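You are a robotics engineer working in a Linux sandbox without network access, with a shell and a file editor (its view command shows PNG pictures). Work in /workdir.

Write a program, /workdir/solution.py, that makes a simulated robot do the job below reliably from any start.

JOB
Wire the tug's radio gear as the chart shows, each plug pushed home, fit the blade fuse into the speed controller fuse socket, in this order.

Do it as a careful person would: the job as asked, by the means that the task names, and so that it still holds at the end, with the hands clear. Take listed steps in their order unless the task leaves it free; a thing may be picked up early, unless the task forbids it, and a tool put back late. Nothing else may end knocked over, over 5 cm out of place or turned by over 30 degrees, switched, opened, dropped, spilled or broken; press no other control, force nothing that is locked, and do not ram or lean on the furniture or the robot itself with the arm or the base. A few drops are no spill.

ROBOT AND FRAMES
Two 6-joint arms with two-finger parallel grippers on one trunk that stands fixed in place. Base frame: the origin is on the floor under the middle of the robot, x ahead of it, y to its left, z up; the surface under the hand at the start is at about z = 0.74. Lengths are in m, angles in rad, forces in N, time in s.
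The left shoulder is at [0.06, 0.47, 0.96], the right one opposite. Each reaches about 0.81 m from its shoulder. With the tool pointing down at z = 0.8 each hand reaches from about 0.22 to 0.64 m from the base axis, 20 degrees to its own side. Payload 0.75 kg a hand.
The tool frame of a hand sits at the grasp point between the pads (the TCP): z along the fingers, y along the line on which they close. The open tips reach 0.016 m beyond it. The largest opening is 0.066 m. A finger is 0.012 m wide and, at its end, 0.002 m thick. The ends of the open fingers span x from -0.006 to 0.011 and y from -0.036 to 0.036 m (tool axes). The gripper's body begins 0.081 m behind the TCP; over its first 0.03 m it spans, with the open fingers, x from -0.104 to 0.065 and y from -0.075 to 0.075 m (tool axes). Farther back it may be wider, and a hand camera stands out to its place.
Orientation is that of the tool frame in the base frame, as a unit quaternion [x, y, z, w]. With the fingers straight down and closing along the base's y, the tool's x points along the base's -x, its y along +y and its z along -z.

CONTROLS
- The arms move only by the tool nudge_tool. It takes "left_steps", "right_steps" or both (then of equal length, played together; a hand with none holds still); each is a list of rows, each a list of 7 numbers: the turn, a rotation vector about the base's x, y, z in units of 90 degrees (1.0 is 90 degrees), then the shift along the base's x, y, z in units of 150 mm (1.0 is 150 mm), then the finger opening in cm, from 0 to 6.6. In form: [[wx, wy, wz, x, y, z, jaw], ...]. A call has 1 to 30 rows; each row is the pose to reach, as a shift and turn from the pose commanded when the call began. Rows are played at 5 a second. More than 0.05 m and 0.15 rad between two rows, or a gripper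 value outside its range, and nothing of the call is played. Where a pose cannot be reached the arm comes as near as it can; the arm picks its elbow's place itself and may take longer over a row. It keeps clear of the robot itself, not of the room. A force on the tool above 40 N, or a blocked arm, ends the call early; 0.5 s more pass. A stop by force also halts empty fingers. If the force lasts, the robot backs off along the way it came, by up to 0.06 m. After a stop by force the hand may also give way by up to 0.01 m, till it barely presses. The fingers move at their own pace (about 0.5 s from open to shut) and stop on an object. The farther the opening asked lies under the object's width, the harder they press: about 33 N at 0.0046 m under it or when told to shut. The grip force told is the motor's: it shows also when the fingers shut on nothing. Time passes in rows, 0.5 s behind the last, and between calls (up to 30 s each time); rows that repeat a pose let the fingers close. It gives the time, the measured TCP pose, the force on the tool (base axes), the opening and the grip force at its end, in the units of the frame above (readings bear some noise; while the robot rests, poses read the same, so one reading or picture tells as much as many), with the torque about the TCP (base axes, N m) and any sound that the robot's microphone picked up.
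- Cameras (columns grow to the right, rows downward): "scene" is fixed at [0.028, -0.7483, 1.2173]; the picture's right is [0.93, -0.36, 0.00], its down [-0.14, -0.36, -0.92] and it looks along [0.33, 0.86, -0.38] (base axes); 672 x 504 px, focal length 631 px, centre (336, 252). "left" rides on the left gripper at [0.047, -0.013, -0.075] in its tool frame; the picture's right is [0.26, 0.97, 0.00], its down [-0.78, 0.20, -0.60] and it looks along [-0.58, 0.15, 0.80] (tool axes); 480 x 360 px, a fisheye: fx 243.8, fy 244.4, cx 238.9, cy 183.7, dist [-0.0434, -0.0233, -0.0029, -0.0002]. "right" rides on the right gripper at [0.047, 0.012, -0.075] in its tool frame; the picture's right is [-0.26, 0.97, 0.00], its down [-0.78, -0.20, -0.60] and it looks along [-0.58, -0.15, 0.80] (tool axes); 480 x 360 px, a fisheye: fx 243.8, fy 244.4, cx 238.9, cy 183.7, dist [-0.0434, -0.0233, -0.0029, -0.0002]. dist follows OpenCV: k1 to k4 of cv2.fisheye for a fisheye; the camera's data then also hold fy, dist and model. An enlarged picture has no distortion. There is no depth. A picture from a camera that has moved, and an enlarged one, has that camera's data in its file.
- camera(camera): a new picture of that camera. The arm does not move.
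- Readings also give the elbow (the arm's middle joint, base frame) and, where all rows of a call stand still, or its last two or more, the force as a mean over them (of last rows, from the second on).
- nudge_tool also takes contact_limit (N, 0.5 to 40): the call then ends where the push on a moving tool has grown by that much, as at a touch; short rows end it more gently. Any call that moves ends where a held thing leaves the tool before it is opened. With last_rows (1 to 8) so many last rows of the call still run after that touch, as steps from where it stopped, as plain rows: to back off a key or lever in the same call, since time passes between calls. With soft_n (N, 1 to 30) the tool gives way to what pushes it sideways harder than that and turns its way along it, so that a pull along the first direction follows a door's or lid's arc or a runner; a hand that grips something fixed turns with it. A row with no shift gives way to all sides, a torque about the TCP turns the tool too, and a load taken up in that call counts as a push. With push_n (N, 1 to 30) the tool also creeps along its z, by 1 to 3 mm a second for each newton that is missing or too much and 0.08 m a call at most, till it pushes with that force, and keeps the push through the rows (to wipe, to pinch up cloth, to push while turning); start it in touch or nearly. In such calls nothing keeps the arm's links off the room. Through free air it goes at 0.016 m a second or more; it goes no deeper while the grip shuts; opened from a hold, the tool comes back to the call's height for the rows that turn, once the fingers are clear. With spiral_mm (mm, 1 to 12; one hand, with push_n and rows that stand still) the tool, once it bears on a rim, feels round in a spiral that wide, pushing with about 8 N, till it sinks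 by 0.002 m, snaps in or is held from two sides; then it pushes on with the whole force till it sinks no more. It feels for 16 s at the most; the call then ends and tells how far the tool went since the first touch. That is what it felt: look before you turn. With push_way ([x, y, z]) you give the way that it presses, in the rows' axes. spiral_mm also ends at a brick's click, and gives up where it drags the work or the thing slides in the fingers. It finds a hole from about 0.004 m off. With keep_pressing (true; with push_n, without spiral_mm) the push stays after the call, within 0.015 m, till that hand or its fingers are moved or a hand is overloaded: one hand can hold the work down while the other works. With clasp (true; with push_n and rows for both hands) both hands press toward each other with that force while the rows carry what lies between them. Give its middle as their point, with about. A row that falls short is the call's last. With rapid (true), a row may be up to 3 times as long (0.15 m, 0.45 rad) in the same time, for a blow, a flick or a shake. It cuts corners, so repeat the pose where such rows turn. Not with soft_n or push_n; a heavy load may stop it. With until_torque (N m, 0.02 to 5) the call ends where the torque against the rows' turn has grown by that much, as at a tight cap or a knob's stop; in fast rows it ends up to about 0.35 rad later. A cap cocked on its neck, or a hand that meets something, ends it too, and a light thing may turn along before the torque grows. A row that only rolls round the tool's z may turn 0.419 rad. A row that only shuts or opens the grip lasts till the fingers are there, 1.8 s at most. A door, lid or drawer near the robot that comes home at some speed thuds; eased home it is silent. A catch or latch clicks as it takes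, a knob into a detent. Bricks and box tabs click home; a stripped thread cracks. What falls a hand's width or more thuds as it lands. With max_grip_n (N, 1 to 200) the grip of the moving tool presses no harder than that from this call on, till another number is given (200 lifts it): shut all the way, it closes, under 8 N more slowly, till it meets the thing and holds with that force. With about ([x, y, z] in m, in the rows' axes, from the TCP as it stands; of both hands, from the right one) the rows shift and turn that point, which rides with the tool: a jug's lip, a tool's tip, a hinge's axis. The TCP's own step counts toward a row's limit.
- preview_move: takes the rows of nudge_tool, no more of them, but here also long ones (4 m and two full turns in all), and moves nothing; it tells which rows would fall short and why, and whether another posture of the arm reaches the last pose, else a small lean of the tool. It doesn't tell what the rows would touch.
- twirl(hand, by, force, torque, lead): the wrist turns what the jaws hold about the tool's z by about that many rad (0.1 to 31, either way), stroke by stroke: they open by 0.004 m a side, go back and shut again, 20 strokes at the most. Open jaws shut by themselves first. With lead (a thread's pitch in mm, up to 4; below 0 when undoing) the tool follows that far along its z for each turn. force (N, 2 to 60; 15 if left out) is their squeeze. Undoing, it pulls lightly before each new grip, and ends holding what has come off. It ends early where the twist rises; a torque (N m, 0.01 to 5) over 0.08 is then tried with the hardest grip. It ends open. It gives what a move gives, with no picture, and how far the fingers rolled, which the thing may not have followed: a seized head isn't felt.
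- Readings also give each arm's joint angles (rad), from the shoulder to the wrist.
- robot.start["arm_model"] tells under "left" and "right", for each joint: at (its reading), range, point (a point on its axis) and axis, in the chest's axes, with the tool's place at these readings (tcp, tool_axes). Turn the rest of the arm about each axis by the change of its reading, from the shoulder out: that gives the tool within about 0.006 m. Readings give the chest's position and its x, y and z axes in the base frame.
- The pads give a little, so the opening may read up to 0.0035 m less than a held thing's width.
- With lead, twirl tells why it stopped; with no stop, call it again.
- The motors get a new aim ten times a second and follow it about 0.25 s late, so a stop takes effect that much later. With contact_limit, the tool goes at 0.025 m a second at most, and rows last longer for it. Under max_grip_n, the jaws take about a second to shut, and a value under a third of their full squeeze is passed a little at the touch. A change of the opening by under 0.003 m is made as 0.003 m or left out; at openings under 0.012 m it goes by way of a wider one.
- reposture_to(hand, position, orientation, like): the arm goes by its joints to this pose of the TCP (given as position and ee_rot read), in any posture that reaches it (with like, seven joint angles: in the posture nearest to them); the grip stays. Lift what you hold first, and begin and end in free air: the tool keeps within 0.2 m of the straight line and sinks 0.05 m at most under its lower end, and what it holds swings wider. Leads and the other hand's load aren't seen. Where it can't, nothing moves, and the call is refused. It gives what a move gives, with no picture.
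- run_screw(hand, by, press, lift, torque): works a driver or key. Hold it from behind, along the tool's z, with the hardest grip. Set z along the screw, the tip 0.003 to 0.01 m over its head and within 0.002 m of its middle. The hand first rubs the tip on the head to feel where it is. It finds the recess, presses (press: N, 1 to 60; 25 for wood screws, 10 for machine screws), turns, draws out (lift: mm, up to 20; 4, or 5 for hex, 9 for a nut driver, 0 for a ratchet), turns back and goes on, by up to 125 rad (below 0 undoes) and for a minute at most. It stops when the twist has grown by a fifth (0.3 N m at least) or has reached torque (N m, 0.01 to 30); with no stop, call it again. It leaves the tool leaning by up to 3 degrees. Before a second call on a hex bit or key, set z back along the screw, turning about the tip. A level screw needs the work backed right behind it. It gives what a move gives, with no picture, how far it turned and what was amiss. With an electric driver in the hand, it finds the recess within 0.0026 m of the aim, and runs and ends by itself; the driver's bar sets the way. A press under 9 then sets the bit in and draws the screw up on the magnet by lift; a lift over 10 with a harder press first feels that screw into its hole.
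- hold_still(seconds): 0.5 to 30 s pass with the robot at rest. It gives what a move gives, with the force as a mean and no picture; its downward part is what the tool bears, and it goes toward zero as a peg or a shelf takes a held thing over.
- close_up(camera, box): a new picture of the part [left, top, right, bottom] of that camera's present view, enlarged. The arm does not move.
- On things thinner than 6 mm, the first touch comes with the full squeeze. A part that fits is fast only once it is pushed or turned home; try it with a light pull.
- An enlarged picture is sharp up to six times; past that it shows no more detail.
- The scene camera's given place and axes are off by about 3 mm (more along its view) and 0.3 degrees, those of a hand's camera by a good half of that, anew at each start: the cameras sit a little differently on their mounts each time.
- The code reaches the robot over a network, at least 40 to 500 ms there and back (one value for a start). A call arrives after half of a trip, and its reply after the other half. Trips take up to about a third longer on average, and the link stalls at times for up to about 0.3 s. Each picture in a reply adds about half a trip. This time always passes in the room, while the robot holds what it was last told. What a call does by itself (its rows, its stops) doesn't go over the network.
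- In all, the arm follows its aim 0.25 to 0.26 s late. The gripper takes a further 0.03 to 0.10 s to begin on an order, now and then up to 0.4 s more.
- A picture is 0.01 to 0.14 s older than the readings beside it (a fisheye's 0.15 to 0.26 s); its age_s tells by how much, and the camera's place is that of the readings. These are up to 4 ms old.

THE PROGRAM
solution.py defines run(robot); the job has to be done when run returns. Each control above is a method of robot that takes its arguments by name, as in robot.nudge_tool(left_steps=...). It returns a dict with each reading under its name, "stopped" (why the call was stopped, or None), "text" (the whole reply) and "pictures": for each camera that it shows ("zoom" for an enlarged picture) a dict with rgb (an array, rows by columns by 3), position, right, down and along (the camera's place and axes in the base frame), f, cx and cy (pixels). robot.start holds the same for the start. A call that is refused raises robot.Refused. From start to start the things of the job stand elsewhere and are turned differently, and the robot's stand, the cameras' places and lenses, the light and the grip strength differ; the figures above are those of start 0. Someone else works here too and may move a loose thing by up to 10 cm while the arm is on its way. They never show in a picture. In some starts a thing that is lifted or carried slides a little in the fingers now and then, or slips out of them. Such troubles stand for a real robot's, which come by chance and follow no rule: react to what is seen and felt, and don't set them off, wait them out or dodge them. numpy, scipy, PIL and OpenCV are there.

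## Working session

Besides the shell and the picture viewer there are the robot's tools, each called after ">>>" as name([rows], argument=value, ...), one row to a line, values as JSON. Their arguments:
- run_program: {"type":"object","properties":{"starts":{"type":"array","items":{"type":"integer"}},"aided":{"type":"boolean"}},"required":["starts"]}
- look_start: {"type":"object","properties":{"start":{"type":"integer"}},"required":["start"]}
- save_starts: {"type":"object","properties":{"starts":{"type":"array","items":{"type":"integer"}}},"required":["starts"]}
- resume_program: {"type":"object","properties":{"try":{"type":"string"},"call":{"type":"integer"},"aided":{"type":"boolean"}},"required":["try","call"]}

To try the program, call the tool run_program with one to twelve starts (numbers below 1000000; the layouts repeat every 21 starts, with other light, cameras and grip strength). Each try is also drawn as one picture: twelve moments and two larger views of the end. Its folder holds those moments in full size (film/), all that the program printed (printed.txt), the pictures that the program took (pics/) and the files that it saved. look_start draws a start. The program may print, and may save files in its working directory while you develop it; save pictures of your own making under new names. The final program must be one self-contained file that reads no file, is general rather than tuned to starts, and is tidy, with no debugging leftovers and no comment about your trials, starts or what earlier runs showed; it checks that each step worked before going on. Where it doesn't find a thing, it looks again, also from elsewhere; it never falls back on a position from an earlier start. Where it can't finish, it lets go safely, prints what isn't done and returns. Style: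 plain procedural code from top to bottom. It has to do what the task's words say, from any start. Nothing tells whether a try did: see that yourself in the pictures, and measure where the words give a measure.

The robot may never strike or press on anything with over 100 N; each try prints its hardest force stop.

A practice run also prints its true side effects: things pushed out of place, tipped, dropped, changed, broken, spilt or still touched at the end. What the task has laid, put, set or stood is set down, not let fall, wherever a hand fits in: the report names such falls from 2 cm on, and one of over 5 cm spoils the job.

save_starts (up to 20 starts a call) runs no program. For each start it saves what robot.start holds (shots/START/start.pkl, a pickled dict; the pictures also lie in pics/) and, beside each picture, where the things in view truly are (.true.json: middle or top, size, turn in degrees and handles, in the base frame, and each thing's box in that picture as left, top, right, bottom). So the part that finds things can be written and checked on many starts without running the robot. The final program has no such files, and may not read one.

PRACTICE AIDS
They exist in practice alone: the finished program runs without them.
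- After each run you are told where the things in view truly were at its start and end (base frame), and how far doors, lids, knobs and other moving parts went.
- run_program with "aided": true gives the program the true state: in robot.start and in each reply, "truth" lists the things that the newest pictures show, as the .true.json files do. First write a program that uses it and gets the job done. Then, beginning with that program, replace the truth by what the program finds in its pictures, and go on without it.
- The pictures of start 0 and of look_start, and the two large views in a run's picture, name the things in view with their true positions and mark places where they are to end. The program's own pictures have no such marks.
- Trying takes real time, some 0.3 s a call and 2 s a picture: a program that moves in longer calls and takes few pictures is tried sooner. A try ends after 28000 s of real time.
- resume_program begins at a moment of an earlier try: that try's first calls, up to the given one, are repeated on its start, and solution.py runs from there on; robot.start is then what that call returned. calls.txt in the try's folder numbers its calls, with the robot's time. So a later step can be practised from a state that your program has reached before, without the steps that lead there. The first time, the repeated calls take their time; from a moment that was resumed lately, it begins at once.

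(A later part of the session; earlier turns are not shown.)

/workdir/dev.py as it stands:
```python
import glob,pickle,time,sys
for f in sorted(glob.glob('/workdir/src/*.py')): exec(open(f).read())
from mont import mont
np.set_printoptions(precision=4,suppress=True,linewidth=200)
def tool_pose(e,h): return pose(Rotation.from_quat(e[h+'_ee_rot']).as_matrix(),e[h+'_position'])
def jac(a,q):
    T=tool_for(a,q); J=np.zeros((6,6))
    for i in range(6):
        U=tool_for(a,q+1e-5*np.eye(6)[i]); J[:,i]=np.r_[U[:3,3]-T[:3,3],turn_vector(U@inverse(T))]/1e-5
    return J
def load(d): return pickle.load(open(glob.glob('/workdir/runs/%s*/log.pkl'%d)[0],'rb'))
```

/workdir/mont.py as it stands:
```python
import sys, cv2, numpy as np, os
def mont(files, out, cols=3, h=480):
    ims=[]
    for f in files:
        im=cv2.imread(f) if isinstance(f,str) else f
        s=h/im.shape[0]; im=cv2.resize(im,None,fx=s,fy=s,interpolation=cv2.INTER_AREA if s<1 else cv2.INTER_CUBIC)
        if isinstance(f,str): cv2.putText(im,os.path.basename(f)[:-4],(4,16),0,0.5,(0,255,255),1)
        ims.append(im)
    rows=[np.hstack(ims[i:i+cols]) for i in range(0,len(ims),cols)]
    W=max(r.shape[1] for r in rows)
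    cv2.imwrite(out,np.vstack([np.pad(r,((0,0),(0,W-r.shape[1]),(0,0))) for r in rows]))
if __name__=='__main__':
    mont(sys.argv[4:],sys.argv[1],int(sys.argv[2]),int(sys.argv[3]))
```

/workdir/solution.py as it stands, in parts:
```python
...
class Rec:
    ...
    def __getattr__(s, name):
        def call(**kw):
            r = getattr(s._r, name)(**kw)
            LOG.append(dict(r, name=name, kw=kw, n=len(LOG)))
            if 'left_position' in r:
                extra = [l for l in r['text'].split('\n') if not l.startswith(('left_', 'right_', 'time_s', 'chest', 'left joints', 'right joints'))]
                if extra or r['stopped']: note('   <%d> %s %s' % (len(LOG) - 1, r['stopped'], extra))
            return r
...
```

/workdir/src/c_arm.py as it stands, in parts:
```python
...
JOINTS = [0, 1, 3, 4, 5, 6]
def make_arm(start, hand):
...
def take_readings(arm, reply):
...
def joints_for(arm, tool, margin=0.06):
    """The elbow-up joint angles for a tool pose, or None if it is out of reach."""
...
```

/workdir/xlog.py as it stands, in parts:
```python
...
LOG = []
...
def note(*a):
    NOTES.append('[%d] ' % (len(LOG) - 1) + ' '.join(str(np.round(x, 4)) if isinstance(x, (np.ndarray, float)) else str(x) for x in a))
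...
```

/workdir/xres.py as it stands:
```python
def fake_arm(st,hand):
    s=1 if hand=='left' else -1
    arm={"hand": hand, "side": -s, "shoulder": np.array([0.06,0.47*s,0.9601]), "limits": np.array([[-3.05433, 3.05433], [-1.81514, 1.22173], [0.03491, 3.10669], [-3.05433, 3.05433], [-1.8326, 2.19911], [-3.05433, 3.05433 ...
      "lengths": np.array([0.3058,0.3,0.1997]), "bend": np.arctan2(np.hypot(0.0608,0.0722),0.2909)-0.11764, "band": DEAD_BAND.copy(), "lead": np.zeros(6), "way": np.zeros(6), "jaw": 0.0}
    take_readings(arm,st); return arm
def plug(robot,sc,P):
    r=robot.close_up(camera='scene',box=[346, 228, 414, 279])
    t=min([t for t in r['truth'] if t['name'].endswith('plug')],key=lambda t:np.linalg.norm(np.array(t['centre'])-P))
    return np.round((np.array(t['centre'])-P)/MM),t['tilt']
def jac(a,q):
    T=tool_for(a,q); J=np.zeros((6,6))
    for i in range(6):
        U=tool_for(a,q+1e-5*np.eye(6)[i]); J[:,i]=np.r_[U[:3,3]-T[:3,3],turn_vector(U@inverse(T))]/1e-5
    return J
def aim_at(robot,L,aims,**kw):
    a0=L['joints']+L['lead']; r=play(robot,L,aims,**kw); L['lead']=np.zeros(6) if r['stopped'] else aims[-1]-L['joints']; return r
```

```bash
cd /workdir && sed -i "s/l.startswith(('left_', /l.startswith(('stops so far', 'stopped in', 'left_', /" xlog.py; ./last
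```

```text
runs/012_start0
[2] in [12.2 -0.2 -1.5] [ 0.4  0.5 -0. ] [2.0, -4.0, 2.0] [0.21, 0.17, 0.19] (array([-8.,  0., -2.]), 94) [0. 0. 0. 0. 0. 0.]
[2] [-0.2883 -0.1324 -0.2878 -0.1001 -0.1129  0.    ]
[4] push 5 [12.6 -0.2 -1.4] [ 0.2  0.5 -0.1] [-10.2, 1.9, -2.4] [0.19, 0.44, 0.08] (array([-7.,  0., -2.]), 94) [-8. -4. -9. -5. -1.  3.]
[6] push 10 [14.3 -0.9 -0.4] [0.1 0.3 0. ] [-19.4, 7.8, -3.5] [-0.03, 0.02, -0.15] (array([-6.,  0., -1.]), 92) [-17. -10. -12.  -8.  -6.   3.]
[8] push 15 [15.6 -1.1  0.3] [-0.5  0.3  0.6] [-23.5, 8.1, -3.1] [-0.26, 0.11, 0.01] (array([-4., -1.,  0.]), 91) [-23. -14. -20. -18.  -6.  -0.]
[9]    <9> None ['heard: snap']
[10] push 20 [19.8 -0.6  2.5] [-0.5 -0.1  0.5] [-25.4, 7.1, -6.7] [-0.06, -0.03, -0.28] (array([-1.,  0.,  1.]), 86) [-28. -19. -21. -18.  -8.   5.]
[12] push 25 [20. -1.  3.] [-0.8 -0.   1. ] [-33.1, 8.9, -6.4] [-0.17, 0.09, -0.22] (array([-1., -1.,  2.]), 85) [-37. -24. -27. -24. -14.  -1.]
[13]    <13> stopped in row 3 (left hand): the force on the tool passed its limit at 40 N (the readings are from after the stop); the commanded pose is now the measured one ['stops so far: 1, the hardest at 40 N', 'stopped in row 3 (left hand): the force on the tool passed its limit at 40 N (the readings are from after the stop); the commanded pose is now the measured one']
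[14] push 30 [20.2 -0.9  3.5] [-0.8  0.1  1.1] [1.4, -0.3, 2.1] [-0.03, -0.11, 0.01] (array([-1., -1.,  2.]), 85) [0. 0. 0. 0. 0. 0.]
[16]    <16> None ['stops so far: 1, the hardest at 40 N']
[17] ease [20.1 -0.9  3.5] [-0.8  0.1  1.1] [1.0, 0.0, 0.5] [0.16, 0.07, 0.11] (array([-1., -1.,  2.]), 85) [-0.  0. -0.  0.  0. -0.]
[18]    <18> None ['stops so far: 1, the hardest at 40 N']
[19] open [20.2 -1.   3.5] [-0.8  0.1  1.1] [-1.5, 1.5, 0.5] [0.24, 0.17, 0.07] (array([-1.,  0.,  1.]), 87) [-0.  0. -0.  0.  0. -0.]
[20]    <20> None ['stops so far: 1, the hardest at 40 N']
[21] up [-0.2 -1.  50.1] [-0.4  0.6  1. ] [0.9, -0.8, -0.6] [0.12, 0.22, 0.09] (array([-1.,  0.,  1.]), 87) [0. 0. 0. 0. 0. 0.]
real 35 s
```

```bash
cd /workdir && cat > x3.py <<'E'
def main(robot):
    st=robot.start; L=fake_arm(st,'left'); T0=L['tool'].copy(); q=L['joints'].copy()
    for i,amp in enumerate((12,36,24,14,14,14)):
        for s in (0.25,0.5,0.75,1,0.75,0.5,0.25,0,-0.25,-0.5,-0.75,-1,-0.5,0,0.25,0):
            a=q+np.eye(6)[i]*amp*s*1e-3; aim_at(robot,L,[a]*3); LOG[-1]['aim']=a; LOG[-1]['i']=i
    L['lead']*=1
    aim_at(robot,L,[joints_for(L,T0)]*2); L['lead']=np.zeros(6)
E
./mk xres.py x3.py
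```

```text
(no output)
```

>>> resume_program(try="007_start0", call=22)

```text
start 0: the program ran to its end; ended at 166 s after 97 calls; force stops 0; side effects: rg red lead a is still touched; picture: runs/013_start0/film.png
truly, at the start (base frame, m): red lead middle [0.445, 0.166, 0.743]; red plug middle [0.407, 0.292, 0.747], turned 14.0 degrees; red plug middle [0.483, 0.04, 0.747], turned -3.0 degrees; yellow lead middle [0.265, 0.017, 0.743]; yellow plug middle [0.269, 0.199, 0.747], turned -8.0 degrees; yellow plug middle [0.261, -0.164, 0.747], turned -5.0 degrees; blue lead middle [0.448, -0.134, 0.743]; blue plug middle [0.421, 0.013, 0.746], turned -169.0 degrees; blue plug middle [0.474, -0.28, 0.746], turned 10.0 degrees; green lead middle [0.304, -0.076, 0.743]; green plug middle [0.282, 0.101, 0.746], turned 7.0 degrees; green plug middle [0.327, -0.254, 0.746], turned -172.0 degrees; blade fuse middle [0.345, 0.21, 0.744], turned 31.0 degrees; propeller nozzle middle [0.315, -0.41, 0.758], turned -90.0 degrees; new propeller middle [0.455, -0.4, 0.757], turned -90.0 degrees
truly, at the end (base frame, m): red lead middle [0.405, 0.114, 0.755]; red plug middle [0.446, 0.179, 0.783], turned 111.0 degrees; red plug middle [0.48, 0.023, 0.748], turned 57.0 degrees; yellow lead middle [0.265, 0.017, 0.743]; yellow plug middle [0.269, 0.199, 0.747], turned -8.0 degrees; yellow plug middle [0.261, -0.164, 0.747], turned -5.0 degrees; blue lead middle [0.448, -0.134, 0.743]; blue plug middle [0.421, 0.013, 0.746], turned -169.0 degrees; blue plug middle [0.474, -0.28, 0.746], turned 10.0 degrees; green lead middle [0.304, -0.076, 0.743]; green plug middle [0.282, 0.101, 0.746], turned 7.0 degrees; green plug middle [0.327, -0.254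, 0.746], turned -172.0 degrees; blade fuse middle [0.345, 0.21, 0.744], turned 31.0 degrees; wiring chart middle [0.754, 0.063, 0.873], turned -87.0 degrees; propeller nozzle middle [0.315, -0.41, 0.758], turned -90.0 degrees; spinner nut middle [0.285, -0.54, 0.752], turned -90.0 degrees
```

```bash
cd /workdir && ./last; cat > tmp/t.py <<'E'
from dev import *
A=load('007'); B=load('013')
a=make_arm(A[0],'left'); take_readings(a,B[0]); q0=a['joints'].copy()
for e in B:
    if 'aim' in e:
        take_readings(a,e); q=a['joints']; J=jac(a,q); i=e['i']
        Jw=J[:3,:3]-np.cross(J[3:,:3].T,a['tool'][:3,2]*a['lengths'][2]).T
        print(i,'aim %5.1f q %5.1f d %5.1f'%((e['aim']-q0)[i]*1e3,(q-q0)[i]*1e3,(e['aim']-q)[i]*1e3),np.round(Jw.T@e['left_ft_force'],2),np.round(J[3:,3:].T@e['left_torque'],2),e['left_ft_force'])
E
./py tmp/t.py
```

```text
runs/013_start0
real 94 s
0 aim   3.0 q  -0.2 d   3.2 [0.02 0.72 0.47] [-0.04 -0.1  -0.02] [-0.4, 0.3, -1.7]
0 aim   6.0 q   3.7 d   2.3 [-0.7   1.12  0.61] [-0.03 -0.25 -0.04] [1.0, 1.3, -2.6]
0 aim   9.0 q   5.2 d   3.8 [-0.43  0.77  0.39] [ 0.03 -0.26  0.02] [0.7, 0.7, -1.8]
0 aim  12.0 q   8.6 d   3.4 [-0.45  0.79  0.2 ] [ 0.05 -0.19  0.04] [1.4, 0.1, -1.8]
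0 aim   9.0 q   8.7 d   0.3 [ 0.04  0.49 -0.  ] [0.05 0.11 0.06] [0.8, -0.9, -1.1]
0 aim   6.0 q   8.5 d  -2.5 [-0.03  0.57  0.18] [ 0.06 -0.03  0.03] [0.4, -0.3, -1.3]
0 aim   3.0 q   6.7 d  -3.7 [ 0.67  1.04 -0.11] [0.07 0.11 0.05] [1.1, -3.2, -2.3]
0 aim  -0.0 q   3.8 d  -3.8 [-0.03  0.52  0.78] [ 0.04 -0.18  0.01] [-1.7, 1.7, -1.3]
0 aim  -3.0 q   0.5 d  -3.5 [0.1  0.74 0.77] [ 0.06 -0.07  0.06] [-1.5, 1.1, -1.8]
0 aim  -6.0 q  -2.1 d  -3.9 [ 0.41  0.5  -0.06] [0.04 0.01 0.05] [0.4, -1.7, -1.1]
0 aim  -9.0 q  -6.0 d  -3.0 [ 0.07  0.14 -0.02] [ 0.1  -0.17  0.06] [0.2, -0.4, -0.3]
0 aim -12.0 q  -8.2 d  -3.8 [ 0.58  0.29 -0.26] [ 0.08 -0.03  0.1 ] [0.5, -2.3, -0.6]
0 aim  -6.0 q  -8.0 d   2.0 [-0.05  0.35  0.06] [0.01 0.11 0.02] [0.5, -0.3, -0.8]
0 aim  -0.0 q  -3.1 d   3.1 [-0.38  0.62 -0.38] [ 0.09 -0.05  0.09] [3.0, -1.6, -1.3]
0 aim   3.0 q  -1.6 d   4.6 [-0.43  0.3  -0.32] [0.03 0.07 0.01] [2.3, -0.8, -0.6]
0 aim  -0.0 q  -1.6 d   1.6 [-0.37  0.08 -0.93] [0.08 0.15 0.08] [3.9, -2.5, 0.0]
1 aim   9.0 q  -2.3 d  11.3 [-0.03 -0.82 -0.37] [-0.05  0.22 -0.02] [-0.1, 0.2, 1.9]
1 aim  18.0 q  -2.2 d  20.3 [ 0.   -0.94 -0.04] [ 0.11 -0.04  0.08] [-1.5, 1.4, 2.1]
1 aim  27.0 q   8.1 d  19.0 [-0.13 -1.11  0.67] [-0.07 -0.1  -0.06] [-4.0, 4.2, 2.4]
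1 aim  36.0 q  15.6 d  20.4 [-0.51 -1.06  0.91] [-0.08 -0.28 -0.06] [-4.1, 5.5, 2.3]
1 aim  27.0 q  16.1 d  11.0 [-0.12 -0.36 -0.68] [ 0.    0.26 -0.03] [1.9, -1.4, 0.9]
1 aim  18.0 q  17.1 d   0.9 [-0.51  0.72  0.71] [ 0.08 -0.21  0.04] [-0.4, 2.0, -1.7]
1 aim   9.0 q  16.5 d  -7.5 [-0.23  1.61  0.56] [0.06 0.08 0.03] [1.2, -0.4, -3.7]
1 aim   0.0 q  15.9 d -15.8 [-0.19  2.59  0.33] [0.09 0.13 0.05] [3.6, -2.8, -5.9]
1 aim  -9.0 q  11.3 d -20.2 [ 0.02  2.36 -0.14] [0.12 0.31 0.13] [4.5, -4.3, -5.3]
1 aim -18.0 q   3.7 d -21.6 [0.33 2.96 1.12] [-0.03 -0.1   0.  ] [0.8, -1.8, -6.8]
1 aim -27.0 q  -5.0 d -22.0 [-0.57  2.99  1.36] [ 0.06 -0.29  0.03] [1.5, 0.4, -6.9]
1 aim -36.0 q -14.5 d -21.4 [0.23 2.49 0.57] [-0.05  0.32 -0.04] [2.1, -2.7, -5.6]
1 aim -18.0 q -15.5 d  -2.4 [-0.05  0.29 -0.53] [0.1  0.26 0.07] [2.4, -2.1, -0.5]
1 aim   0.0 q -16.4 d  16.4 [ 0.3  -1.49 -1.64] [0.1  0.27 0.09] [2.5, -3.3, 3.7]
1 aim   9.0 q -10.2 d  19.3 [ 0.1  -1.13  0.31] [-0.06 -0.22 -0.05] [-3.2, 2.7, 2.4]
1 aim   0.0 q  -9.7 d   9.8 [-0.04 -0.38 -1.12] [0.06 0.21 0.03] [3.2, -2.9, 1.1]
2 aim   5.9 q  -0.8 d   6.7 [0.11 0.06 0.3 ] [ 0.04 -0.32  0.05] [-1.1, 0.7, -0.2]
2 aim  11.9 q   6.6 d   5.3 [ 0.34 -0.75 -1.55] [0.06 0.33 0.04] [3.4, -4.3, 2.0]
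2 aim  17.9 q   8.1 d   9.8 [-0.47 -0.84 -0.65] [ 0.09 -0.22  0.06] [1.5, 0.1, 2.0]
2 aim  23.9 q  18.3 d   5.6 [-0.07 -0.36 -1.54] [0.1  0.3  0.06] [4.7, -4.2, 1.1]
2 aim  17.9 q  18.7 d  -0.8 [-0.18 -0.42  0.79] [-0.06 -0.28 -0.01] [-3.1, 3.5, 0.8]
2 aim  11.9 q  12.0 d  -0.1 [-0.21 -0.98 -0.05] [0.06 0.28 0.03] [-1.2, 1.8, 2.2]
2 aim   5.9 q  12.3 d  -6.4 [ 0.44 -0.46  1.12] [-0.03  0.3   0.01] [-5.3, 3.6, 0.8]
2 aim  -0.1 q  10.0 d -10.2 [-0.5  -0.51  1.6 ] [0.12 0.13 0.08] [-5.5, 6.8, 0.8]
2 aim  -6.1 q   4.8 d -10.9 [ 0.11 -0.04  1.34] [-0.03  0.27 -0.03] [-4.8, 4.2, -0.2]
2 aim -12.1 q  -6.8 d  -5.3 [-0.19 -0.06  2.16] [-0.06 -0.26 -0.05] [-7.2, 7.4, -0.4]
2 aim -18.1 q -14.4 d  -3.7 [-0.41 -0.58  1.  ] [0.07 0.17 0.04] [-3.8, 4.9, 1.0]
2 aim -24.1 q -23.4 d  -0.7 [-0.04 -1.11  0.63] [0.08 0.1  0.07] [-4.1, 4.0, 2.2]
2 aim -12.1 q -15.7 d   3.5 [ 0.29 -0.59 -1.6 ] [0.06 0.31 0.05] [4.0, -4.7, 1.7]
2 aim  -0.1 q  -5.5 d   5.4 [ 0.37  0.15 -0.53] [ 0.05 -0.21  0.03] [1.5, -2.6, -0.2]
2 aim   5.9 q  -2.2 d   8.0 [-0.3  -0.01 -1.19] [ 0.08 -0.3   0.07] [4.5, -3.3, 0.3]
2 aim  -0.1 q  -1.7 d   1.6 [ 0.01 -0.21 -0.2 ] [-0.09  0.17 -0.07] [0.3, -0.3, 0.5]
3 aim   3.5 q  -0.1 d   3.7 [-0.01 -0.15  0.16] [-0.08  0.07 -0.08] [-0.8, 0.8, 0.3]
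3 aim   7.0 q  -0.4 d   7.4 [ 0.06 -0.52 -0.24] [-0.05  0.08 -0.05] [-0.2, 0.0, 1.2]
3 aim  10.5 q   8.6 d   2.0 [-0.22 -0.4  -0.05] [-0.01 -0.01  0.  ] [-0.2, 0.9, 0.9]
3 aim  14.0 q   8.4 d   5.6 [ 0.38 -0.88 -0.22] [-0.01  0.02 -0.02] [-1.4, 0.1, 2.0]
3 aim  10.5 q   8.4 d   2.1 [ 0.03 -0.65 -0.29] [ 0.02 -0.    0.01] [-0.2, 0.1, 1.5]
3 aim   7.0 q   8.4 d  -1.4 [ 0.31 -0.47  0.14] [-0.01 -0.02 -0.02] [-1.8, 0.7, 1.0]
3 aim   3.5 q   8.3 d  -4.8 [-0.13 -0.13 -0.01] [-0.04  0.07 -0.03] [0.0, 0.4, 0.3]
3 aim   0.0 q   2.7 d  -2.6 [-0.43 -0.19  1.01] [ 0.11 -0.27  0.09] [-3.1, 4.3, 0.2]
3 aim  -3.5 q   2.8 d  -6.2 [0.42 0.02 0.72] [ 0.08 -0.24  0.07] [-3.1, 1.6, -0.2]
3 aim  -7.0 q  -8.8 d   1.8 [ 0.29 -0.48 -1.11] [0.07 0.29 0.05] [2.5, -3.3, 1.3]
3 aim -10.5 q  -8.9 d  -1.5 [-0.08 -0.06 -0.78] [0.08 0.27 0.07] [2.7, -2.3, 0.3]
3 aim -14.0 q  -9.3 d  -4.6 [-0.16 -0.22 -0.51] [0.08 0.19 0.06] [1.6, -1.0, 0.6]
3 aim  -7.0 q  -5.2 d  -1.7 [0.13 0.27 0.46] [-0.06 -0.13 -0.05] [-1.3, 0.8, -0.7]
3 aim   0.0 q  -5.6 d   5.7 [ 0.36 -0.14  0.02] [-0.13  0.05 -0.1 ] [-0.9, -0.3, 0.3]
3 aim   3.5 q  -5.6 d   9.2 [ 0.31 -0.17 -0.11] [-0.07  0.04 -0.03] [-0.4, -0.6, 0.4]
3 aim   0.0 q  -2.4 d   2.4 [ 0.04 -0.07  0.27] [-0.07 -0.16 -0.04] [-1.1, 0.9, 0.1]
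4 aim   3.6 q   3.9 d  -0.4 [-0.34  0.39 -0.78] [-0.02  0.04 -0.01] [3.9, -2.6, -0.7]
4 aim   7.1 q   0.4 d   6.7 [ 0.33  0.18 -1.35] [0.03 0.2  0.05] [4.4, -5.2, -0.1]
4 aim  10.6 q   7.3 d   3.3 [0.36 0.55 0.87] [-0.07 -0.26 -0.07] [-2.6, 1.3, -1.4]
4 aim  14.1 q  15.6 d  -1.6 [-0.42  0.34  0.67] [ 0.04 -0.27  0.03] [-1.0, 2.3, -0.9]
4 aim  10.6 q  19.2 d  -8.7 [-0.21 -0.1   1.48] [ 0.07 -0.27  0.03] [-4.9, 5.3, -0.1]
4 aim   7.1 q  14.6 d  -7.5 [-0.22 -0.44 -0.15] [0.1  0.21 0.06] [0.1, 0.6, 1.0]
4 aim   3.6 q  13.8 d -10.3 [ 0.14 -0.72  0.42] [0.12 0.22 0.09] [-2.9, 2.3, 1.5]
4 aim   0.1 q   5.7 d  -5.6 [-0.25 -0.34 -0.65] [0.08 0.26 0.05] [2.0, -1.1, 0.9]
4 aim  -3.4 q   5.7 d  -9.1 [ 0.2  -0.49 -0.08] [0.07 0.15 0.07] [-0.9, 0.2, 1.1]
4 aim  -6.9 q   4.1 d -11.1 [ 0.11 -0.11  0.65] [0.02 0.01 0.  ] [-2.6, 2.1, 0.1]
4 aim -10.4 q  -4.4 d  -6.0 [ 0.27 -0.14  0.04] [-0.1   0.33 -0.06] [-0.8, -0.1, 0.3]
4 aim -13.9 q  -4.4 d  -9.5 [ 0.39 -0.44 -0.17] [-0.07  0.2  -0.07] [-0.8, -0.5, 1.0]
4 aim  -6.9 q  -6.1 d  -0.8 [ 0.32 -0.13 -0.92] [-0.05  0.22 -0.02] [2.4, -3.3, 0.5]
4 aim   0.1 q  -3.3 d   3.4 [-0.23  0.03 -0.73] [ 0.09 -0.28  0.09] [2.9, -2.0, 0.1]
4 aim   3.6 q   5.7 d  -2.2 [0.08 0.11 0.72] [-0.05 -0.25 -0.04] [-2.4, 2.0, -0.4]
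4 aim   0.1 q   4.7 d  -4.6 [ 0.06 -0.36  0.87] [-0.09 -0.24 -0.07] [-3.7, 3.3, 0.6]
5 aim   3.4 q  -0.5 d   4.0 [-0.31  0.13  0.09] [-0.08 -0.11 -0.05] [0.4, 0.6, -0.3]
5 aim   6.9 q  -0.3 d   7.2 [-0.4  -0.06  0.1 ] [-0.03 -0.12 -0.01] [0.2, 1.1, 0.1]
5 aim  10.4 q  -0.3 d  10.7 [-0.31 -0.61 -0.23] [-0.07 -0.13 -0.04] [0.2, 0.8, 1.4]
5 aim  13.9 q   1.6 d  12.3 [-0.13 -0.2   1.1 ] [-0.08 -0.27 -0.07] [-3.9, 4.1, 0.2]
5 aim  10.4 q   1.0 d   9.5 [ 0.17 -0.12  1.15] [-0.09 -0.26 -0.08] [-4.4, 3.6, 0.0]
5 aim   6.9 q  -4.7 d  11.6 [ 0.36 -0.19  0.53] [-0.02  0.06  0.01] [-2.7, 1.4, 0.3]
5 aim   3.4 q  -4.9 d   8.3 [ 0.15 -0.23  0.46] [-0.05  0.05 -0.01] [-2.2, 1.6, 0.4]
5 aim  -0.1 q  -5.3 d   5.3 [ 0.4  -0.05  0.52] [-0.05  0.04 -0.04] [-2.5, 1.1, 0.0]
5 aim  -3.6 q -11.5 d   7.9 [ 0.22 -0.55 -0.88] [0.08 0.31 0.06] [1.7, -2.3, 1.4]
5 aim  -7.1 q -12.1 d   5.0 [ 0.   -0.29 -0.73] [0.09 0.28 0.07] [2.0, -1.9, 0.8]
5 aim -10.6 q -20.2 d   9.6 [ 0.19 -0.1  -0.79] [-0.05  0.27 -0.06] [2.2, -2.7, 0.4]
5 aim -14.1 q -20.2 d   6.1 [ 0.29 -0.   -0.87] [-0.06  0.27 -0.06] [2.5, -3.3, 0.2]
5 aim  -7.1 q -19.8 d  12.7 [ 0.51  0.04 -0.39] [-0.02  0.2   0.  ] [0.6, -2.2, 0.0]
5 aim  -0.1 q  -4.0 d   4.0 [ 0.07 -0.32 -0.84] [0.08 0.24 0.05] [2.2, -2.3, 0.9]
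5 aim   3.4 q  -5.3 d   8.7 [-0.43  0.13  0.09] [-0.06 -0.14 -0.05] [0.6, 0.8, -0.3]
5 aim  -0.1 q  -5.3 d   5.2 [-0.09  0.47  0.29] [-0.06 -0.1  -0.04] [0.0, 0.3, -1.1]
```

```bash
cd /workdir && cat > tmp/t.py <<'E'
from dev import *
A=load('007'); B=load('013')
a=make_arm(A[0],'left'); take_readings(a,B[0]); q0=a['joints'].copy(); r0=np.array(B[0]['left_joint angles'])[JOINTS]
for e in B:
    if 'aim' in e and e['i'] in (3,5):
        r=np.array(e['left_joint angles'])[JOINTS]
        print(e['i'],'aim %5.1f'%((e['aim']-q0)[e['i']]*1e3),np.round((r-r0)*1e3).astype(int),np.round((np.array(e['left_position'])-B[0]['left_position'])*1e3,1),np.round(np.array(e['kw']['left_steps'][0][:6])*1e3,2),e['left_ft_force'],e['left_torque'])
E
./py tmp/t.py; grep -n "" runs/013_start0/calls.txt | sed -n 30,33p
```

```text
3 aim   3.5 [ 0 -9 -4 -2  2 -4] [ 1.5 -0.8  4.4] [-1.18  1.12  1.52 -2.32 -1.3  -0.86] [-0.8, 0.8, 0.3] [0.1, 0.01, -0.05]
3 aim   7.0 [ 0 -7 -4 -2  2 -4] [ 1.4 -0.8  4.3] [-1.18  1.12  1.52 -2.32 -1.3  -0.85] [-0.2, 0.0, 1.2] [0.09, 0.02, -0.02]
3 aim  10.5 [ 0 -7 -4  5  2 -2] [ 0.8 -1.4  4.1] [-1.18  1.12  1.52 -2.32 -1.31 -0.84] [-0.2, 0.9, 0.9] [0.0, -0.02, 0.0]
3 aim  14.0 [ 0 -7 -4  5  2 -2] [ 0.8 -1.4  4. ] [-1.18  1.12  1.52 -2.32 -1.32 -0.84] [-1.4, 0.1, 2.0] [0.02, 0.01, -0.01]
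3 aim  10.5 [ 0 -7 -4  5  2 -2] [ 0.8 -1.4  4. ] [ 1.18 -1.12 -1.52  2.32  1.32  0.84] [-0.2, 0.1, 1.5] [-0.01, 0.01, 0.01]
3 aim   7.0 [ 0 -7 -4  5  2 -2] [ 0.8 -1.4  4. ] [ 1.18 -1.12 -1.52  2.32  1.31  0.84] [-1.8, 0.7, 1.0] [-0.01, -0.01, -0.02]
3 aim   3.5 [ 0 -7 -4  5  2 -2] [ 0.8 -1.4  3.9] [ 1.18 -1.12 -1.52  2.32  1.3   0.85] [0.0, 0.4, 0.3] [0.08, 0.0, 0.0]
3 aim   0.0 [ 0 -7 -4  3  4 -6] [ 0.9 -1.   4. ] [ 1.18 -1.12 -1.52  2.32  1.3   0.86] [-3.1, 4.3, 0.2] [-0.28, -0.07, -0.01]
3 aim  -3.5 [ 0 -7 -4  3  5 -7] [ 1. -1.  4.] [ 1.18 -1.12 -1.52  2.33  1.29  0.86] [-3.1, 1.6, -0.2] [-0.24, -0.08, -0.01]
3 aim  -7.0 [  0  -7  -4 -11   4  -2] [ 2.3 -0.4  4.4] [ 1.18 -1.12 -1.52  2.33  1.28  0.87] [2.5, -3.3, 1.3] [0.2, 0.18, 0.13]
3 aim -10.5 [  0  -7  -4 -11   4  -2] [ 2.2 -0.3  4.3] [ 1.18 -1.12 -1.52  2.33  1.27  0.88] [2.7, -2.3, 0.3] [0.18, 0.16, 0.14]
3 aim -14.0 [  0  -7  -4 -11   2  -2] [ 2.1 -0.3  4.1] [ 1.18 -1.12 -1.52  2.33  1.27  0.88] [1.6, -1.0, 0.6] [0.12, 0.13, 0.11]
3 aim  -7.0 [ 0 -7 -2 -9  2 -2] [ 1.8 -0.4  4. ] [-2.37  2.24  3.04 -4.66 -2.54 -1.76] [-1.3, 0.8, -0.7] [-0.08, -0.09, -0.08]
3 aim   0.0 [ 0 -7 -2 -7  2 -2] [ 1.8 -0.2  3.8] [-2.37  2.24  3.04 -4.65 -2.57 -1.73] [-0.9, -0.3, 0.3] [0.11, -0.04, -0.07]
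3 aim   3.5 [ 0 -7 -2 -7  2 -2] [ 1.8 -0.2  3.8] [-1.18  1.12  1.52 -2.32 -1.3  -0.86] [-0.4, -0.6, 0.4] [0.08, -0.05, 0.0]
3 aim   0.0 [ 0 -7 -2 -5  2 -2] [ 1.6 -0.3  3.7] [ 1.18 -1.12 -1.52  2.32  1.3   0.86] [-1.1, 0.9, 0.1] [-0.09, -0.13, -0.08]
5 aim   3.4 [ 0 -7 -4 -4  4  0] [ 1.2 -0.4  3.7] [-0.73 -0.08  2.1   0.    0.    0.  ] [0.4, 0.6, -0.3] [-0.05, -0.11, -0.07]
5 aim   6.9 [ 0 -7 -4 -2  4  0] [ 1.1 -0.4  3.7] [-0.73 -0.08  2.1  -0.    0.    0.  ] [0.2, 1.1, 0.1] [-0.08, -0.09, -0.04]
5 aim  10.4 [ 0 -7 -4 -2  4  0] [ 1.1 -0.4  3.7] [-0.73 -0.08  2.1   0.    0.    0.  ] [0.2, 0.8, 1.4] [-0.07, -0.11, -0.07]
5 aim  13.9 [ 0 -5 -4 -2  7  5] [ 0.8 -0.1  3.7] [-0.73 -0.08  2.1   0.    0.   -0.  ] [-3.9, 4.1, 0.2] [-0.19, -0.15, -0.15]
5 aim  10.4 [ 0 -5 -6  0  7  5] [ 1.  -0.2  3.8] [ 0.73  0.08 -2.1   0.    0.    0.  ] [-4.4, 3.6, 0.0] [-0.17, -0.16, -0.15]
5 aim   6.9 [ 0 -5 -6  3  7 -7] [ 0.6 -0.7  3.5] [ 0.73  0.08 -2.1  -0.    0.    0.  ] [-2.7, 1.4, 0.3] [0.07, -0.01, 0.03]
5 aim   3.4 [ 0 -5 -6  3  7 -7] [ 0.7 -0.8  3.5] [ 0.73  0.08 -2.1   0.    0.    0.  ] [-2.2, 1.6, 0.4] [0.08, -0.05, 0.02]
5 aim  -0.1 [ 0 -5 -6  3  7 -7] [ 0.8 -0.8  3.6] [ 0.73  0.08 -2.1   0.    0.    0.  ] [-2.5, 1.1, 0.0] [0.06, -0.01, -0.02]
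5 aim  -3.6 [  0  -5  -6   5   5 -14] [ 0.8 -1.1  3.5] [ 0.73  0.08 -2.1   0.    0.    0.  ] [1.7, -2.3, 1.4] [0.21, 0.19, 0.14]
5 aim  -7.1 [ 0 -5 -6  2  4 -9] [ 1.2 -1.2  3.8] [ 0.73  0.08 -2.1   0.    0.    0.  ] [2.0, -1.9, 0.8] [0.19, 0.17, 0.15]
5 aim -10.6 [  0  -5  -6   5   4 -21] [ 0.8 -1.3  3.6] [ 0.73  0.08 -2.1   0.    0.    0.  ] [2.2, -2.7, 0.4] [0.25, 0.12, 0.03]
5 aim -14.1 [ -1  -5  -4   5   4 -21] [ 0.8 -1.1  3.5] [ 0.73  0.08 -2.1   0.    0.    0.  ] [2.5, -3.3, 0.2] [0.25, 0.11, 0.03]
5 aim  -7.1 [ -1  -5  -4   5   4 -21] [ 0.7 -1.   3.4] [-1.47 -0.16  4.2   0.    0.    0.  ] [0.6, -2.2, 0.0] [0.18, 0.06, 0.07]
5 aim  -0.1 [-1 -5 -4 -2  2 -4] [ 1.4 -0.6  3.5] [-1.47 -0.16  4.2   0.    0.    0.  ] [2.2, -2.3, 0.9] [0.15, 0.17, 0.11]
5 aim   3.4 [-1 -5 -4  0  2 -4] [ 1.2 -0.7  3.4] [-0.73 -0.08  2.1   0.    0.    0.  ] [0.6, 0.8, -0.3] [-0.08, -0.1, -0.08]
5 aim  -0.1 [-1 -5 -4  0  2 -4] [ 1.2 -0.7  3.4] [ 0.73  0.08 -2.1   0.    0.    0.  ] [0.0, 0.3, -1.1] [-0.05, -0.09, -0.06]
30:30 52.0 s nudge_tool
31:31 53.3 s nudge_tool
32:32 54.6 s nudge_tool
33:33 55.9 s nudge_tool
```

```bash
cd /workdir && cat > x3.py <<'E'
def main(robot):
    st=robot.start; L=fake_arm(st,'left'); r0=np.array(st['left_joint angles'])[JOINTS]; p0=np.array(st['left_position'])
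    def rep(t,r): note(t,np.round((np.array(r['left_joint angles'])[JOINTS]-r0)*1e3).astype(int),np.round((np.array(r['left_position'])-p0)*1e3,1),r['left_ft_force'],r['left_torque'])
    for k in range(6): rep('zero',robot.nudge_tool(left_steps=[[0]*7]*3))
    for k in range(3): rep('hold',robot.hold_still(seconds=1))
    z=L['tool'][:3,2]
    for k in range(22): rep('roll %d'%k,robot.nudge_tool(left_steps=[[*(z*0.0015/(np.pi/2)),0,0,0,0]]*3))
    for k in range(22): rep('y %d'%k,robot.nudge_tool(left_steps=[[0,0,0,0.56*0.3/150,0.83*0.3/150,0,0]]*3))
E
./mk xres.py x3.py
```

```text
(no output)
```

>>> resume_program(try="007_start0", call=22)

```text
start 0: the program ran to its end; ended at 111 s after 53 calls; force stops 0; side effects: rg red lead a is still touched; picture: runs/014_start0/film.png
truly, at the start (base frame, m): red lead middle [0.445, 0.166, 0.743]; red plug middle [0.407, 0.292, 0.747], turned 14.0 degrees; red plug middle [0.483, 0.04, 0.747], turned -3.0 degrees; yellow lead middle [0.265, 0.017, 0.743]; yellow plug middle [0.269, 0.199, 0.747], turned -8.0 degrees; yellow plug middle [0.261, -0.164, 0.747], turned -5.0 degrees; blue lead middle [0.448, -0.134, 0.743]; blue plug middle [0.421, 0.013, 0.746], turned -169.0 degrees; blue plug middle [0.474, -0.28, 0.746], turned 10.0 degrees; green lead middle [0.304, -0.076, 0.743]; green plug middle [0.282, 0.101, 0.746], turned 7.0 degrees; green plug middle [0.327, -0.254, 0.746], turned -172.0 degrees; blade fuse middle [0.345, 0.21, 0.744], turned 31.0 degrees; propeller nozzle middle [0.315, -0.41, 0.758], turned -90.0 degrees; new propeller middle [0.455, -0.4, 0.757], turned -90.0 degrees
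truly, at the end (base frame, m): red lead middle [0.408, 0.118, 0.755]; red plug middle [0.449, 0.182, 0.783], turned 112.0 degrees; red plug middle [0.48, 0.023, 0.748], turned 56.0 degrees; yellow lead middle [0.265, 0.017, 0.743]; yellow plug middle [0.269, 0.199, 0.747], turned -8.0 degrees; yellow plug middle [0.261, -0.164, 0.747], turned -5.0 degrees; blue lead middle [0.448, -0.134, 0.743]; blue plug middle [0.421, 0.013, 0.746], turned -169.0 degrees; blue plug middle [0.474, -0.28, 0.746], turned 10.0 degrees; green lead middle [0.304, -0.076, 0.743]; green plug middle [0.282, 0.101, 0.746], turned 7.0 degrees; green plug middle [0.327, -0.254, 0.746], turned -172.0 degrees; blade fuse middle [0.345, 0.21, 0.744], turned 31.0 degrees; wiring chart middle [0.754, 0.063, 0.873], turned -87.0 degrees; propeller nozzle middle [0.315, -0.41, 0.758], turned -90.0 degrees; spinner nut middle [0.285, -0.54, 0.752], turned -90.0 degrees
```

```bash
cd /workdir && ./last
```

```text
runs/014_start0
[1] zero [0 0 0 0 0 0] [0.  0.  0.1] [1.1, -1.1, -1.4] [-0.04, 0.03, 0.06]
[2] zero [ 0  0  0 -2  0  0] [0.  0.  0.2] [1.3, -1.5, -1.3] [-0.05, 0.03, 0.04]
[3] zero [ 0  0  0 -2  0  0] [0.1 0.  0.3] [1.5, -2.4, -2.4] [-0.03, 0.0, 0.04]
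[4] zero [ 0  0  0 -2  0  0] [0.1 0.  0.3] [0.1, -1.1, -1.9] [-0.08, 0.01, 0.0]
[5] zero [ 0  0  0 -2  0  0] [0.1 0.  0.4] [1.4, -0.6, -1.7] [-0.06, -0.01, 0.01]
[6] zero [ 0 -2  0 -2  0  0] [0.2 0.  0.5] [1.2, -2.2, -2.3] [-0.07, 0.01, -0.03]
[7] hold [ 0 -2  0 -2  0  0] [ 0.1 -0.1  0.6] [0.1, -1.2, -0.8] [-0.08, -0.02, 0.01]
[8] hold [ 0 -2  0 -2  0  0] [ 0.1 -0.1  0.8] [0.0, -0.1, -2.2] [-0.09, -0.01, 0.04]
[9] hold [ 0 -2  0 -2  0  0] [ 0.2 -0.1  0.9] [1.1, 0.0, -1.1] [-0.05, 0.0, 0.04]
[10] roll 0 [ 0 -2  0 -2  0  0] [ 0.2 -0.1  0.9] [0.9, -0.6, -0.8] [-0.02, 0.01, -0.01]
[11] roll 1 [ 0 -2  0 -2  0 -6] [ 0.2 -0.2  1. ] [0.2, -2.1, -1.9] [0.16, 0.11, 0.07]
[12] roll 2 [ 0 -2  0 -2  0 -6] [ 0.3 -0.2  1.1] [0.9, -2.1, -1.1] [0.12, 0.08, 0.06]
[13] roll 3 [ 0 -2  0 -2  0 -6] [ 0.3 -0.2  1.1] [1.3, -1.8, -1.4] [0.14, 0.13, 0.1]
[14] roll 4 [ 0 -2  0 -2  0 -6] [ 0.4 -0.1  1.1] [1.1, -1.4, -0.9] [0.06, 0.08, 0.06]
[15] roll 5 [ 0 -2  0 -2 -2 -6] [ 0.4 -0.1  1.1] [1.0, -1.1, -1.3] [0.1, 0.07, 0.01]
[16] roll 6 [ -1  -2   0   5   2 -21] [-0.5  0.   1.1] [-0.3, -0.5, -0.9] [-0.03, 0.07, 0.07]
[17] roll 7 [ -1  -2  -2   5   2 -21] [-0.4 -0.1  1.2] [-0.4, 0.0, -0.1] [0.0, 0.05, 0.05]
[18] roll 8 [ -1  -4  -2   5   2 -21] [-0.3 -0.2  1.3] [-0.7, 0.1, 0.0] [-0.04, 0.04, 0.04]
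[19] roll 9 [ -1  -4  -2   5   2 -21] [-0.3 -0.2  1.4] [1.0, 0.0, 0.4] [-0.02, 0.04, 0.06]
[20] roll 10 [ -1  -4  -2   5   2 -27] [-0.2 -0.3  1.5] [-0.1, 0.5, -0.9] [-0.1, -0.02, 0.04]
[21] roll 11 [ -1  -4  -2   5   2 -27] [-0.1 -0.3  1.6] [-0.3, 0.8, -1.5] [-0.13, 0.0, -0.01]
[22] roll 12 [ -1  -4  -2   3   2 -27] [ 0.1 -0.3  1.5] [-0.3, 0.1, -1.2] [-0.13, 0.01, -0.01]
[23] roll 13 [ -1  -4  -2   3   2 -27] [ 0.1 -0.3  1.6] [0.3, 0.0, -1.4] [-0.1, 0.0, 0.06]
[24] roll 14 [ -1  -4  -2   3   0 -28] [ 0.4 -0.6  1.7] [4.1, -4.4, -1.1] [0.18, 0.17, 0.18]
[25] roll 15 [ -1  -4  -2   3   0 -28] [ 0.2 -0.5  1.6] [3.6, -4.1, -0.3] [0.15, 0.19, 0.2]
[26] roll 16 [ -1  -4   0   3   0 -28] [ 0.1 -0.4  1.6] [3.0, -3.1, -0.1] [0.13, 0.15, 0.17]
[27] roll 17 [ -1  -4   0   3  -2 -28] [ 0.1 -0.4  1.5] [2.7, -3.0, -0.2] [0.14, 0.19, 0.16]
[28] roll 18 [ -1  -4   0   3  -2 -28] [ 0.  -0.3  1.5] [3.1, -3.6, -0.2] [0.08, 0.12, 0.16]
[29] roll 19 [ -1  -4   0  -7  -2 -28] [0.9 0.3 1.9] [0.9, -1.3, -0.1] [-0.13, -0.03, 0.04]
[30] roll 20 [  0  -4   0  -7  -2 -28] [0.9 0.3 2. ] [1.8, -0.9, -0.3] [-0.16, 0.02, 0.02]
[31] roll 21 [  0  -4   0  -7  -2 -28] [0.8 0.3 2. ] [1.3, 0.9, -0.2] [-0.17, 0.01, 0.02]
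[32] y 0 [  0  -4   0  -7  -2 -28] [0.8 0.3 2. ] [1.6, -0.2, -0.6] [-0.11, -0.04, 0.05]
[33] y 1 [  0  -4   0  -7  -2 -28] [0.8 0.3 2. ] [0.2, -0.1, -0.1] [-0.16, 0.01, 0.0]
[34] y 2 [  0  -4   0  -7   0 -28] [0.8 0.3 2.1] [-0.5, -0.7, -1.7] [-0.08, -0.01, -0.02]
[35] y 3 [  0  -5   0  -7   0 -28] [0.7 0.4 2.1] [1.2, -2.0, -0.9] [-0.04, 0.09, 0.07]
[36] y 4 [  0  -5   1  -7   0 -28] [0.7 0.5 2. ] [1.3, -2.0, 0.0] [-0.07, 0.03, 0.09]
[37] y 5 [  0  -5   0  -7   0 -28] [0.8 0.5 2.1] [-1.5, -0.1, -1.3] [-0.08, -0.03, 0.0]
[38] y 6 [ -1  -5   0  -7   0 -28] [0.9 0.5 2.2] [-1.7, 0.5, -1.3] [-0.08, 0.0, 0.02]
[39] y 7 [ -1  -5   0  -7   0 -28] [1.  0.5 2.2] [-2.2, 0.2, -1.1] [-0.04, -0.06, -0.01]
[40] y 8 [ -1  -5   0  -7   0 -28] [1.1 0.5 2.3] [-0.7, -0.1, -0.3] [-0.07, -0.01, -0.02]
[41] y 9 [ -3  -5   0  -7   0 -30] [1.7 1.  2.5] [-0.8, -0.7, 0.3] [0.13, 0.11, 0.08]
[42] y 10 [ -3  -5   0  -7   0 -30] [1.8 1.  2.5] [-1.0, -0.2, 0.5] [0.1, 0.06, 0.08]
[43] y 11 [ -3  -5   0  -7   0 -30] [1.9 1.1 2.5] [-0.5, -0.5, 0.1] [0.09, 0.08, 0.11]
[44] y 12 [ -5  -5   0  -7   0 -35] [2.5 1.9 2.5] [-0.5, -0.6, -0.3] [-0.01, -0.08, -0.01]
[45] y 13 [ -5  -5   0  -7   0 -35] [2.6 1.9 2.6] [-0.2, -0.2, -1.5] [-0.03, -0.02, -0.04]
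[46] y 14 [ -5  -5   0  -7   0 -35] [2.7 2.  2.6] [0.2, -0.1, -1.9] [0.02, -0.06, -0.03]
[47] y 15 [ -5  -5   0  -7   0 -35] [2.8 2.  2.7] [-0.4, -0.1, 0.4] [0.0, -0.07, 0.02]
[48] y 16 [ -7  -5   0  -7   0 -35] [2.9 2.1 2.7] [-1.0, 1.2, 0.1] [0.05, -0.02, 0.05]
[49] y 17 [ -8  -5  -2  -7  -2 -37] [3.6 2.6 2.8] [-0.5, 0.3, 0.5] [0.14, 0.03, 0.06]
[50] y 18 [ -8  -5  -2  -7  -2 -37] [3.7 2.6 2.8] [-0.6, 0.1, 0.5] [0.12, 0.05, 0.06]
[51] y 19 [ -8  -5  -2  -7  -2 -37] [3.8 2.6 2.8] [-1.3, -0.9, -0.1] [0.12, 0.08, 0.03]
[52] y 20 [ -8  -5  -2  -7  -2 -37] [3.9 2.7 2.8] [-0.7, -0.3, -0.6] [0.04, 0.02, 0.05]
[53] y 21 [ -8  -5  -2  -7  -2 -39] [4.  2.7 2.9] [-2.3, 1.4, 0.3] [0.09, 0.01, -0.03]
real 50 s
```

```bash
cd /workdir && cat > x3.py <<'E'
def main(robot):
    st=robot.start; L=fake_arm(st,'left'); r0=np.array(st['left_joint angles'])[JOINTS]; p0=np.array(st['left_position'])
    def rep(t,r): note(t,np.round((np.array(r['left_joint angles'])[JOINTS]-r0)*1e3).astype(int),np.round((np.array(r['left_position'])-p0)*1e3,1),r['left_ft_force'],r['left_torque'])
    x=0
    for d in [0.2]*14+[-0.2]*24+[0.2]*10:
        x+=d; rep('x %4.1f'%x,robot.nudge_tool(left_steps=[[0,0,0,d/150,0,0,0]]*6))
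E
./mk xres.py x3.py
```

```text
(no output)
```

>>> resume_program(try="007_start0", call=22)

```text
start 0: the program ran to its end; ended at 132 s after 48 calls; force stops 0; side effects: rg red lead a is still touched; picture: runs/015_start0/film.png
truly, at the start (base frame, m): red lead middle [0.445, 0.166, 0.743]; red plug middle [0.407, 0.292, 0.747], turned 14.0 degrees; red plug middle [0.483, 0.04, 0.747], turned -3.0 degrees; yellow lead middle [0.265, 0.017, 0.743]; yellow plug middle [0.269, 0.199, 0.747], turned -8.0 degrees; yellow plug middle [0.261, -0.164, 0.747], turned -5.0 degrees; blue lead middle [0.448, -0.134, 0.743]; blue plug middle [0.421, 0.013, 0.746], turned -169.0 degrees; blue plug middle [0.474, -0.28, 0.746], turned 10.0 degrees; green lead middle [0.304, -0.076, 0.743]; green plug middle [0.282, 0.101, 0.746], turned 7.0 degrees; green plug middle [0.327, -0.254, 0.746], turned -172.0 degrees; blade fuse middle [0.345, 0.21, 0.744], turned 31.0 degrees; propeller nozzle middle [0.315, -0.41, 0.758], turned -90.0 degrees; new propeller middle [0.455, -0.4, 0.757], turned -90.0 degrees
truly, at the end (base frame, m): red lead middle [0.405, 0.115, 0.754]; red plug middle [0.445, 0.179, 0.782], turned 111.0 degrees; red plug middle [0.48, 0.023, 0.748], turned 56.0 degrees; yellow lead middle [0.265, 0.017, 0.743]; yellow plug middle [0.269, 0.199, 0.747], turned -8.0 degrees; yellow plug middle [0.261, -0.164, 0.747], turned -5.0 degrees; blue lead middle [0.448, -0.134, 0.743]; blue plug middle [0.421, 0.013, 0.746], turned -169.0 degrees; blue plug middle [0.474, -0.28, 0.746], turned 10.0 degrees; green lead middle [0.304, -0.076, 0.743]; green plug middle [0.282, 0.101, 0.746], turned 7.0 degrees; green plug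 middle [0.327, -0.254, 0.746], turned -172.0 degrees; blade fuse middle [0.345, 0.21, 0.744], turned 31.0 degrees; wiring chart middle [0.754, 0.063, 0.873], turned -87.0 degrees; propeller nozzle middle [0.315, -0.41, 0.758], turned -90.0 degrees; spinner nut middle [0.285, -0.54, 0.752], turned -90.0 degrees
```

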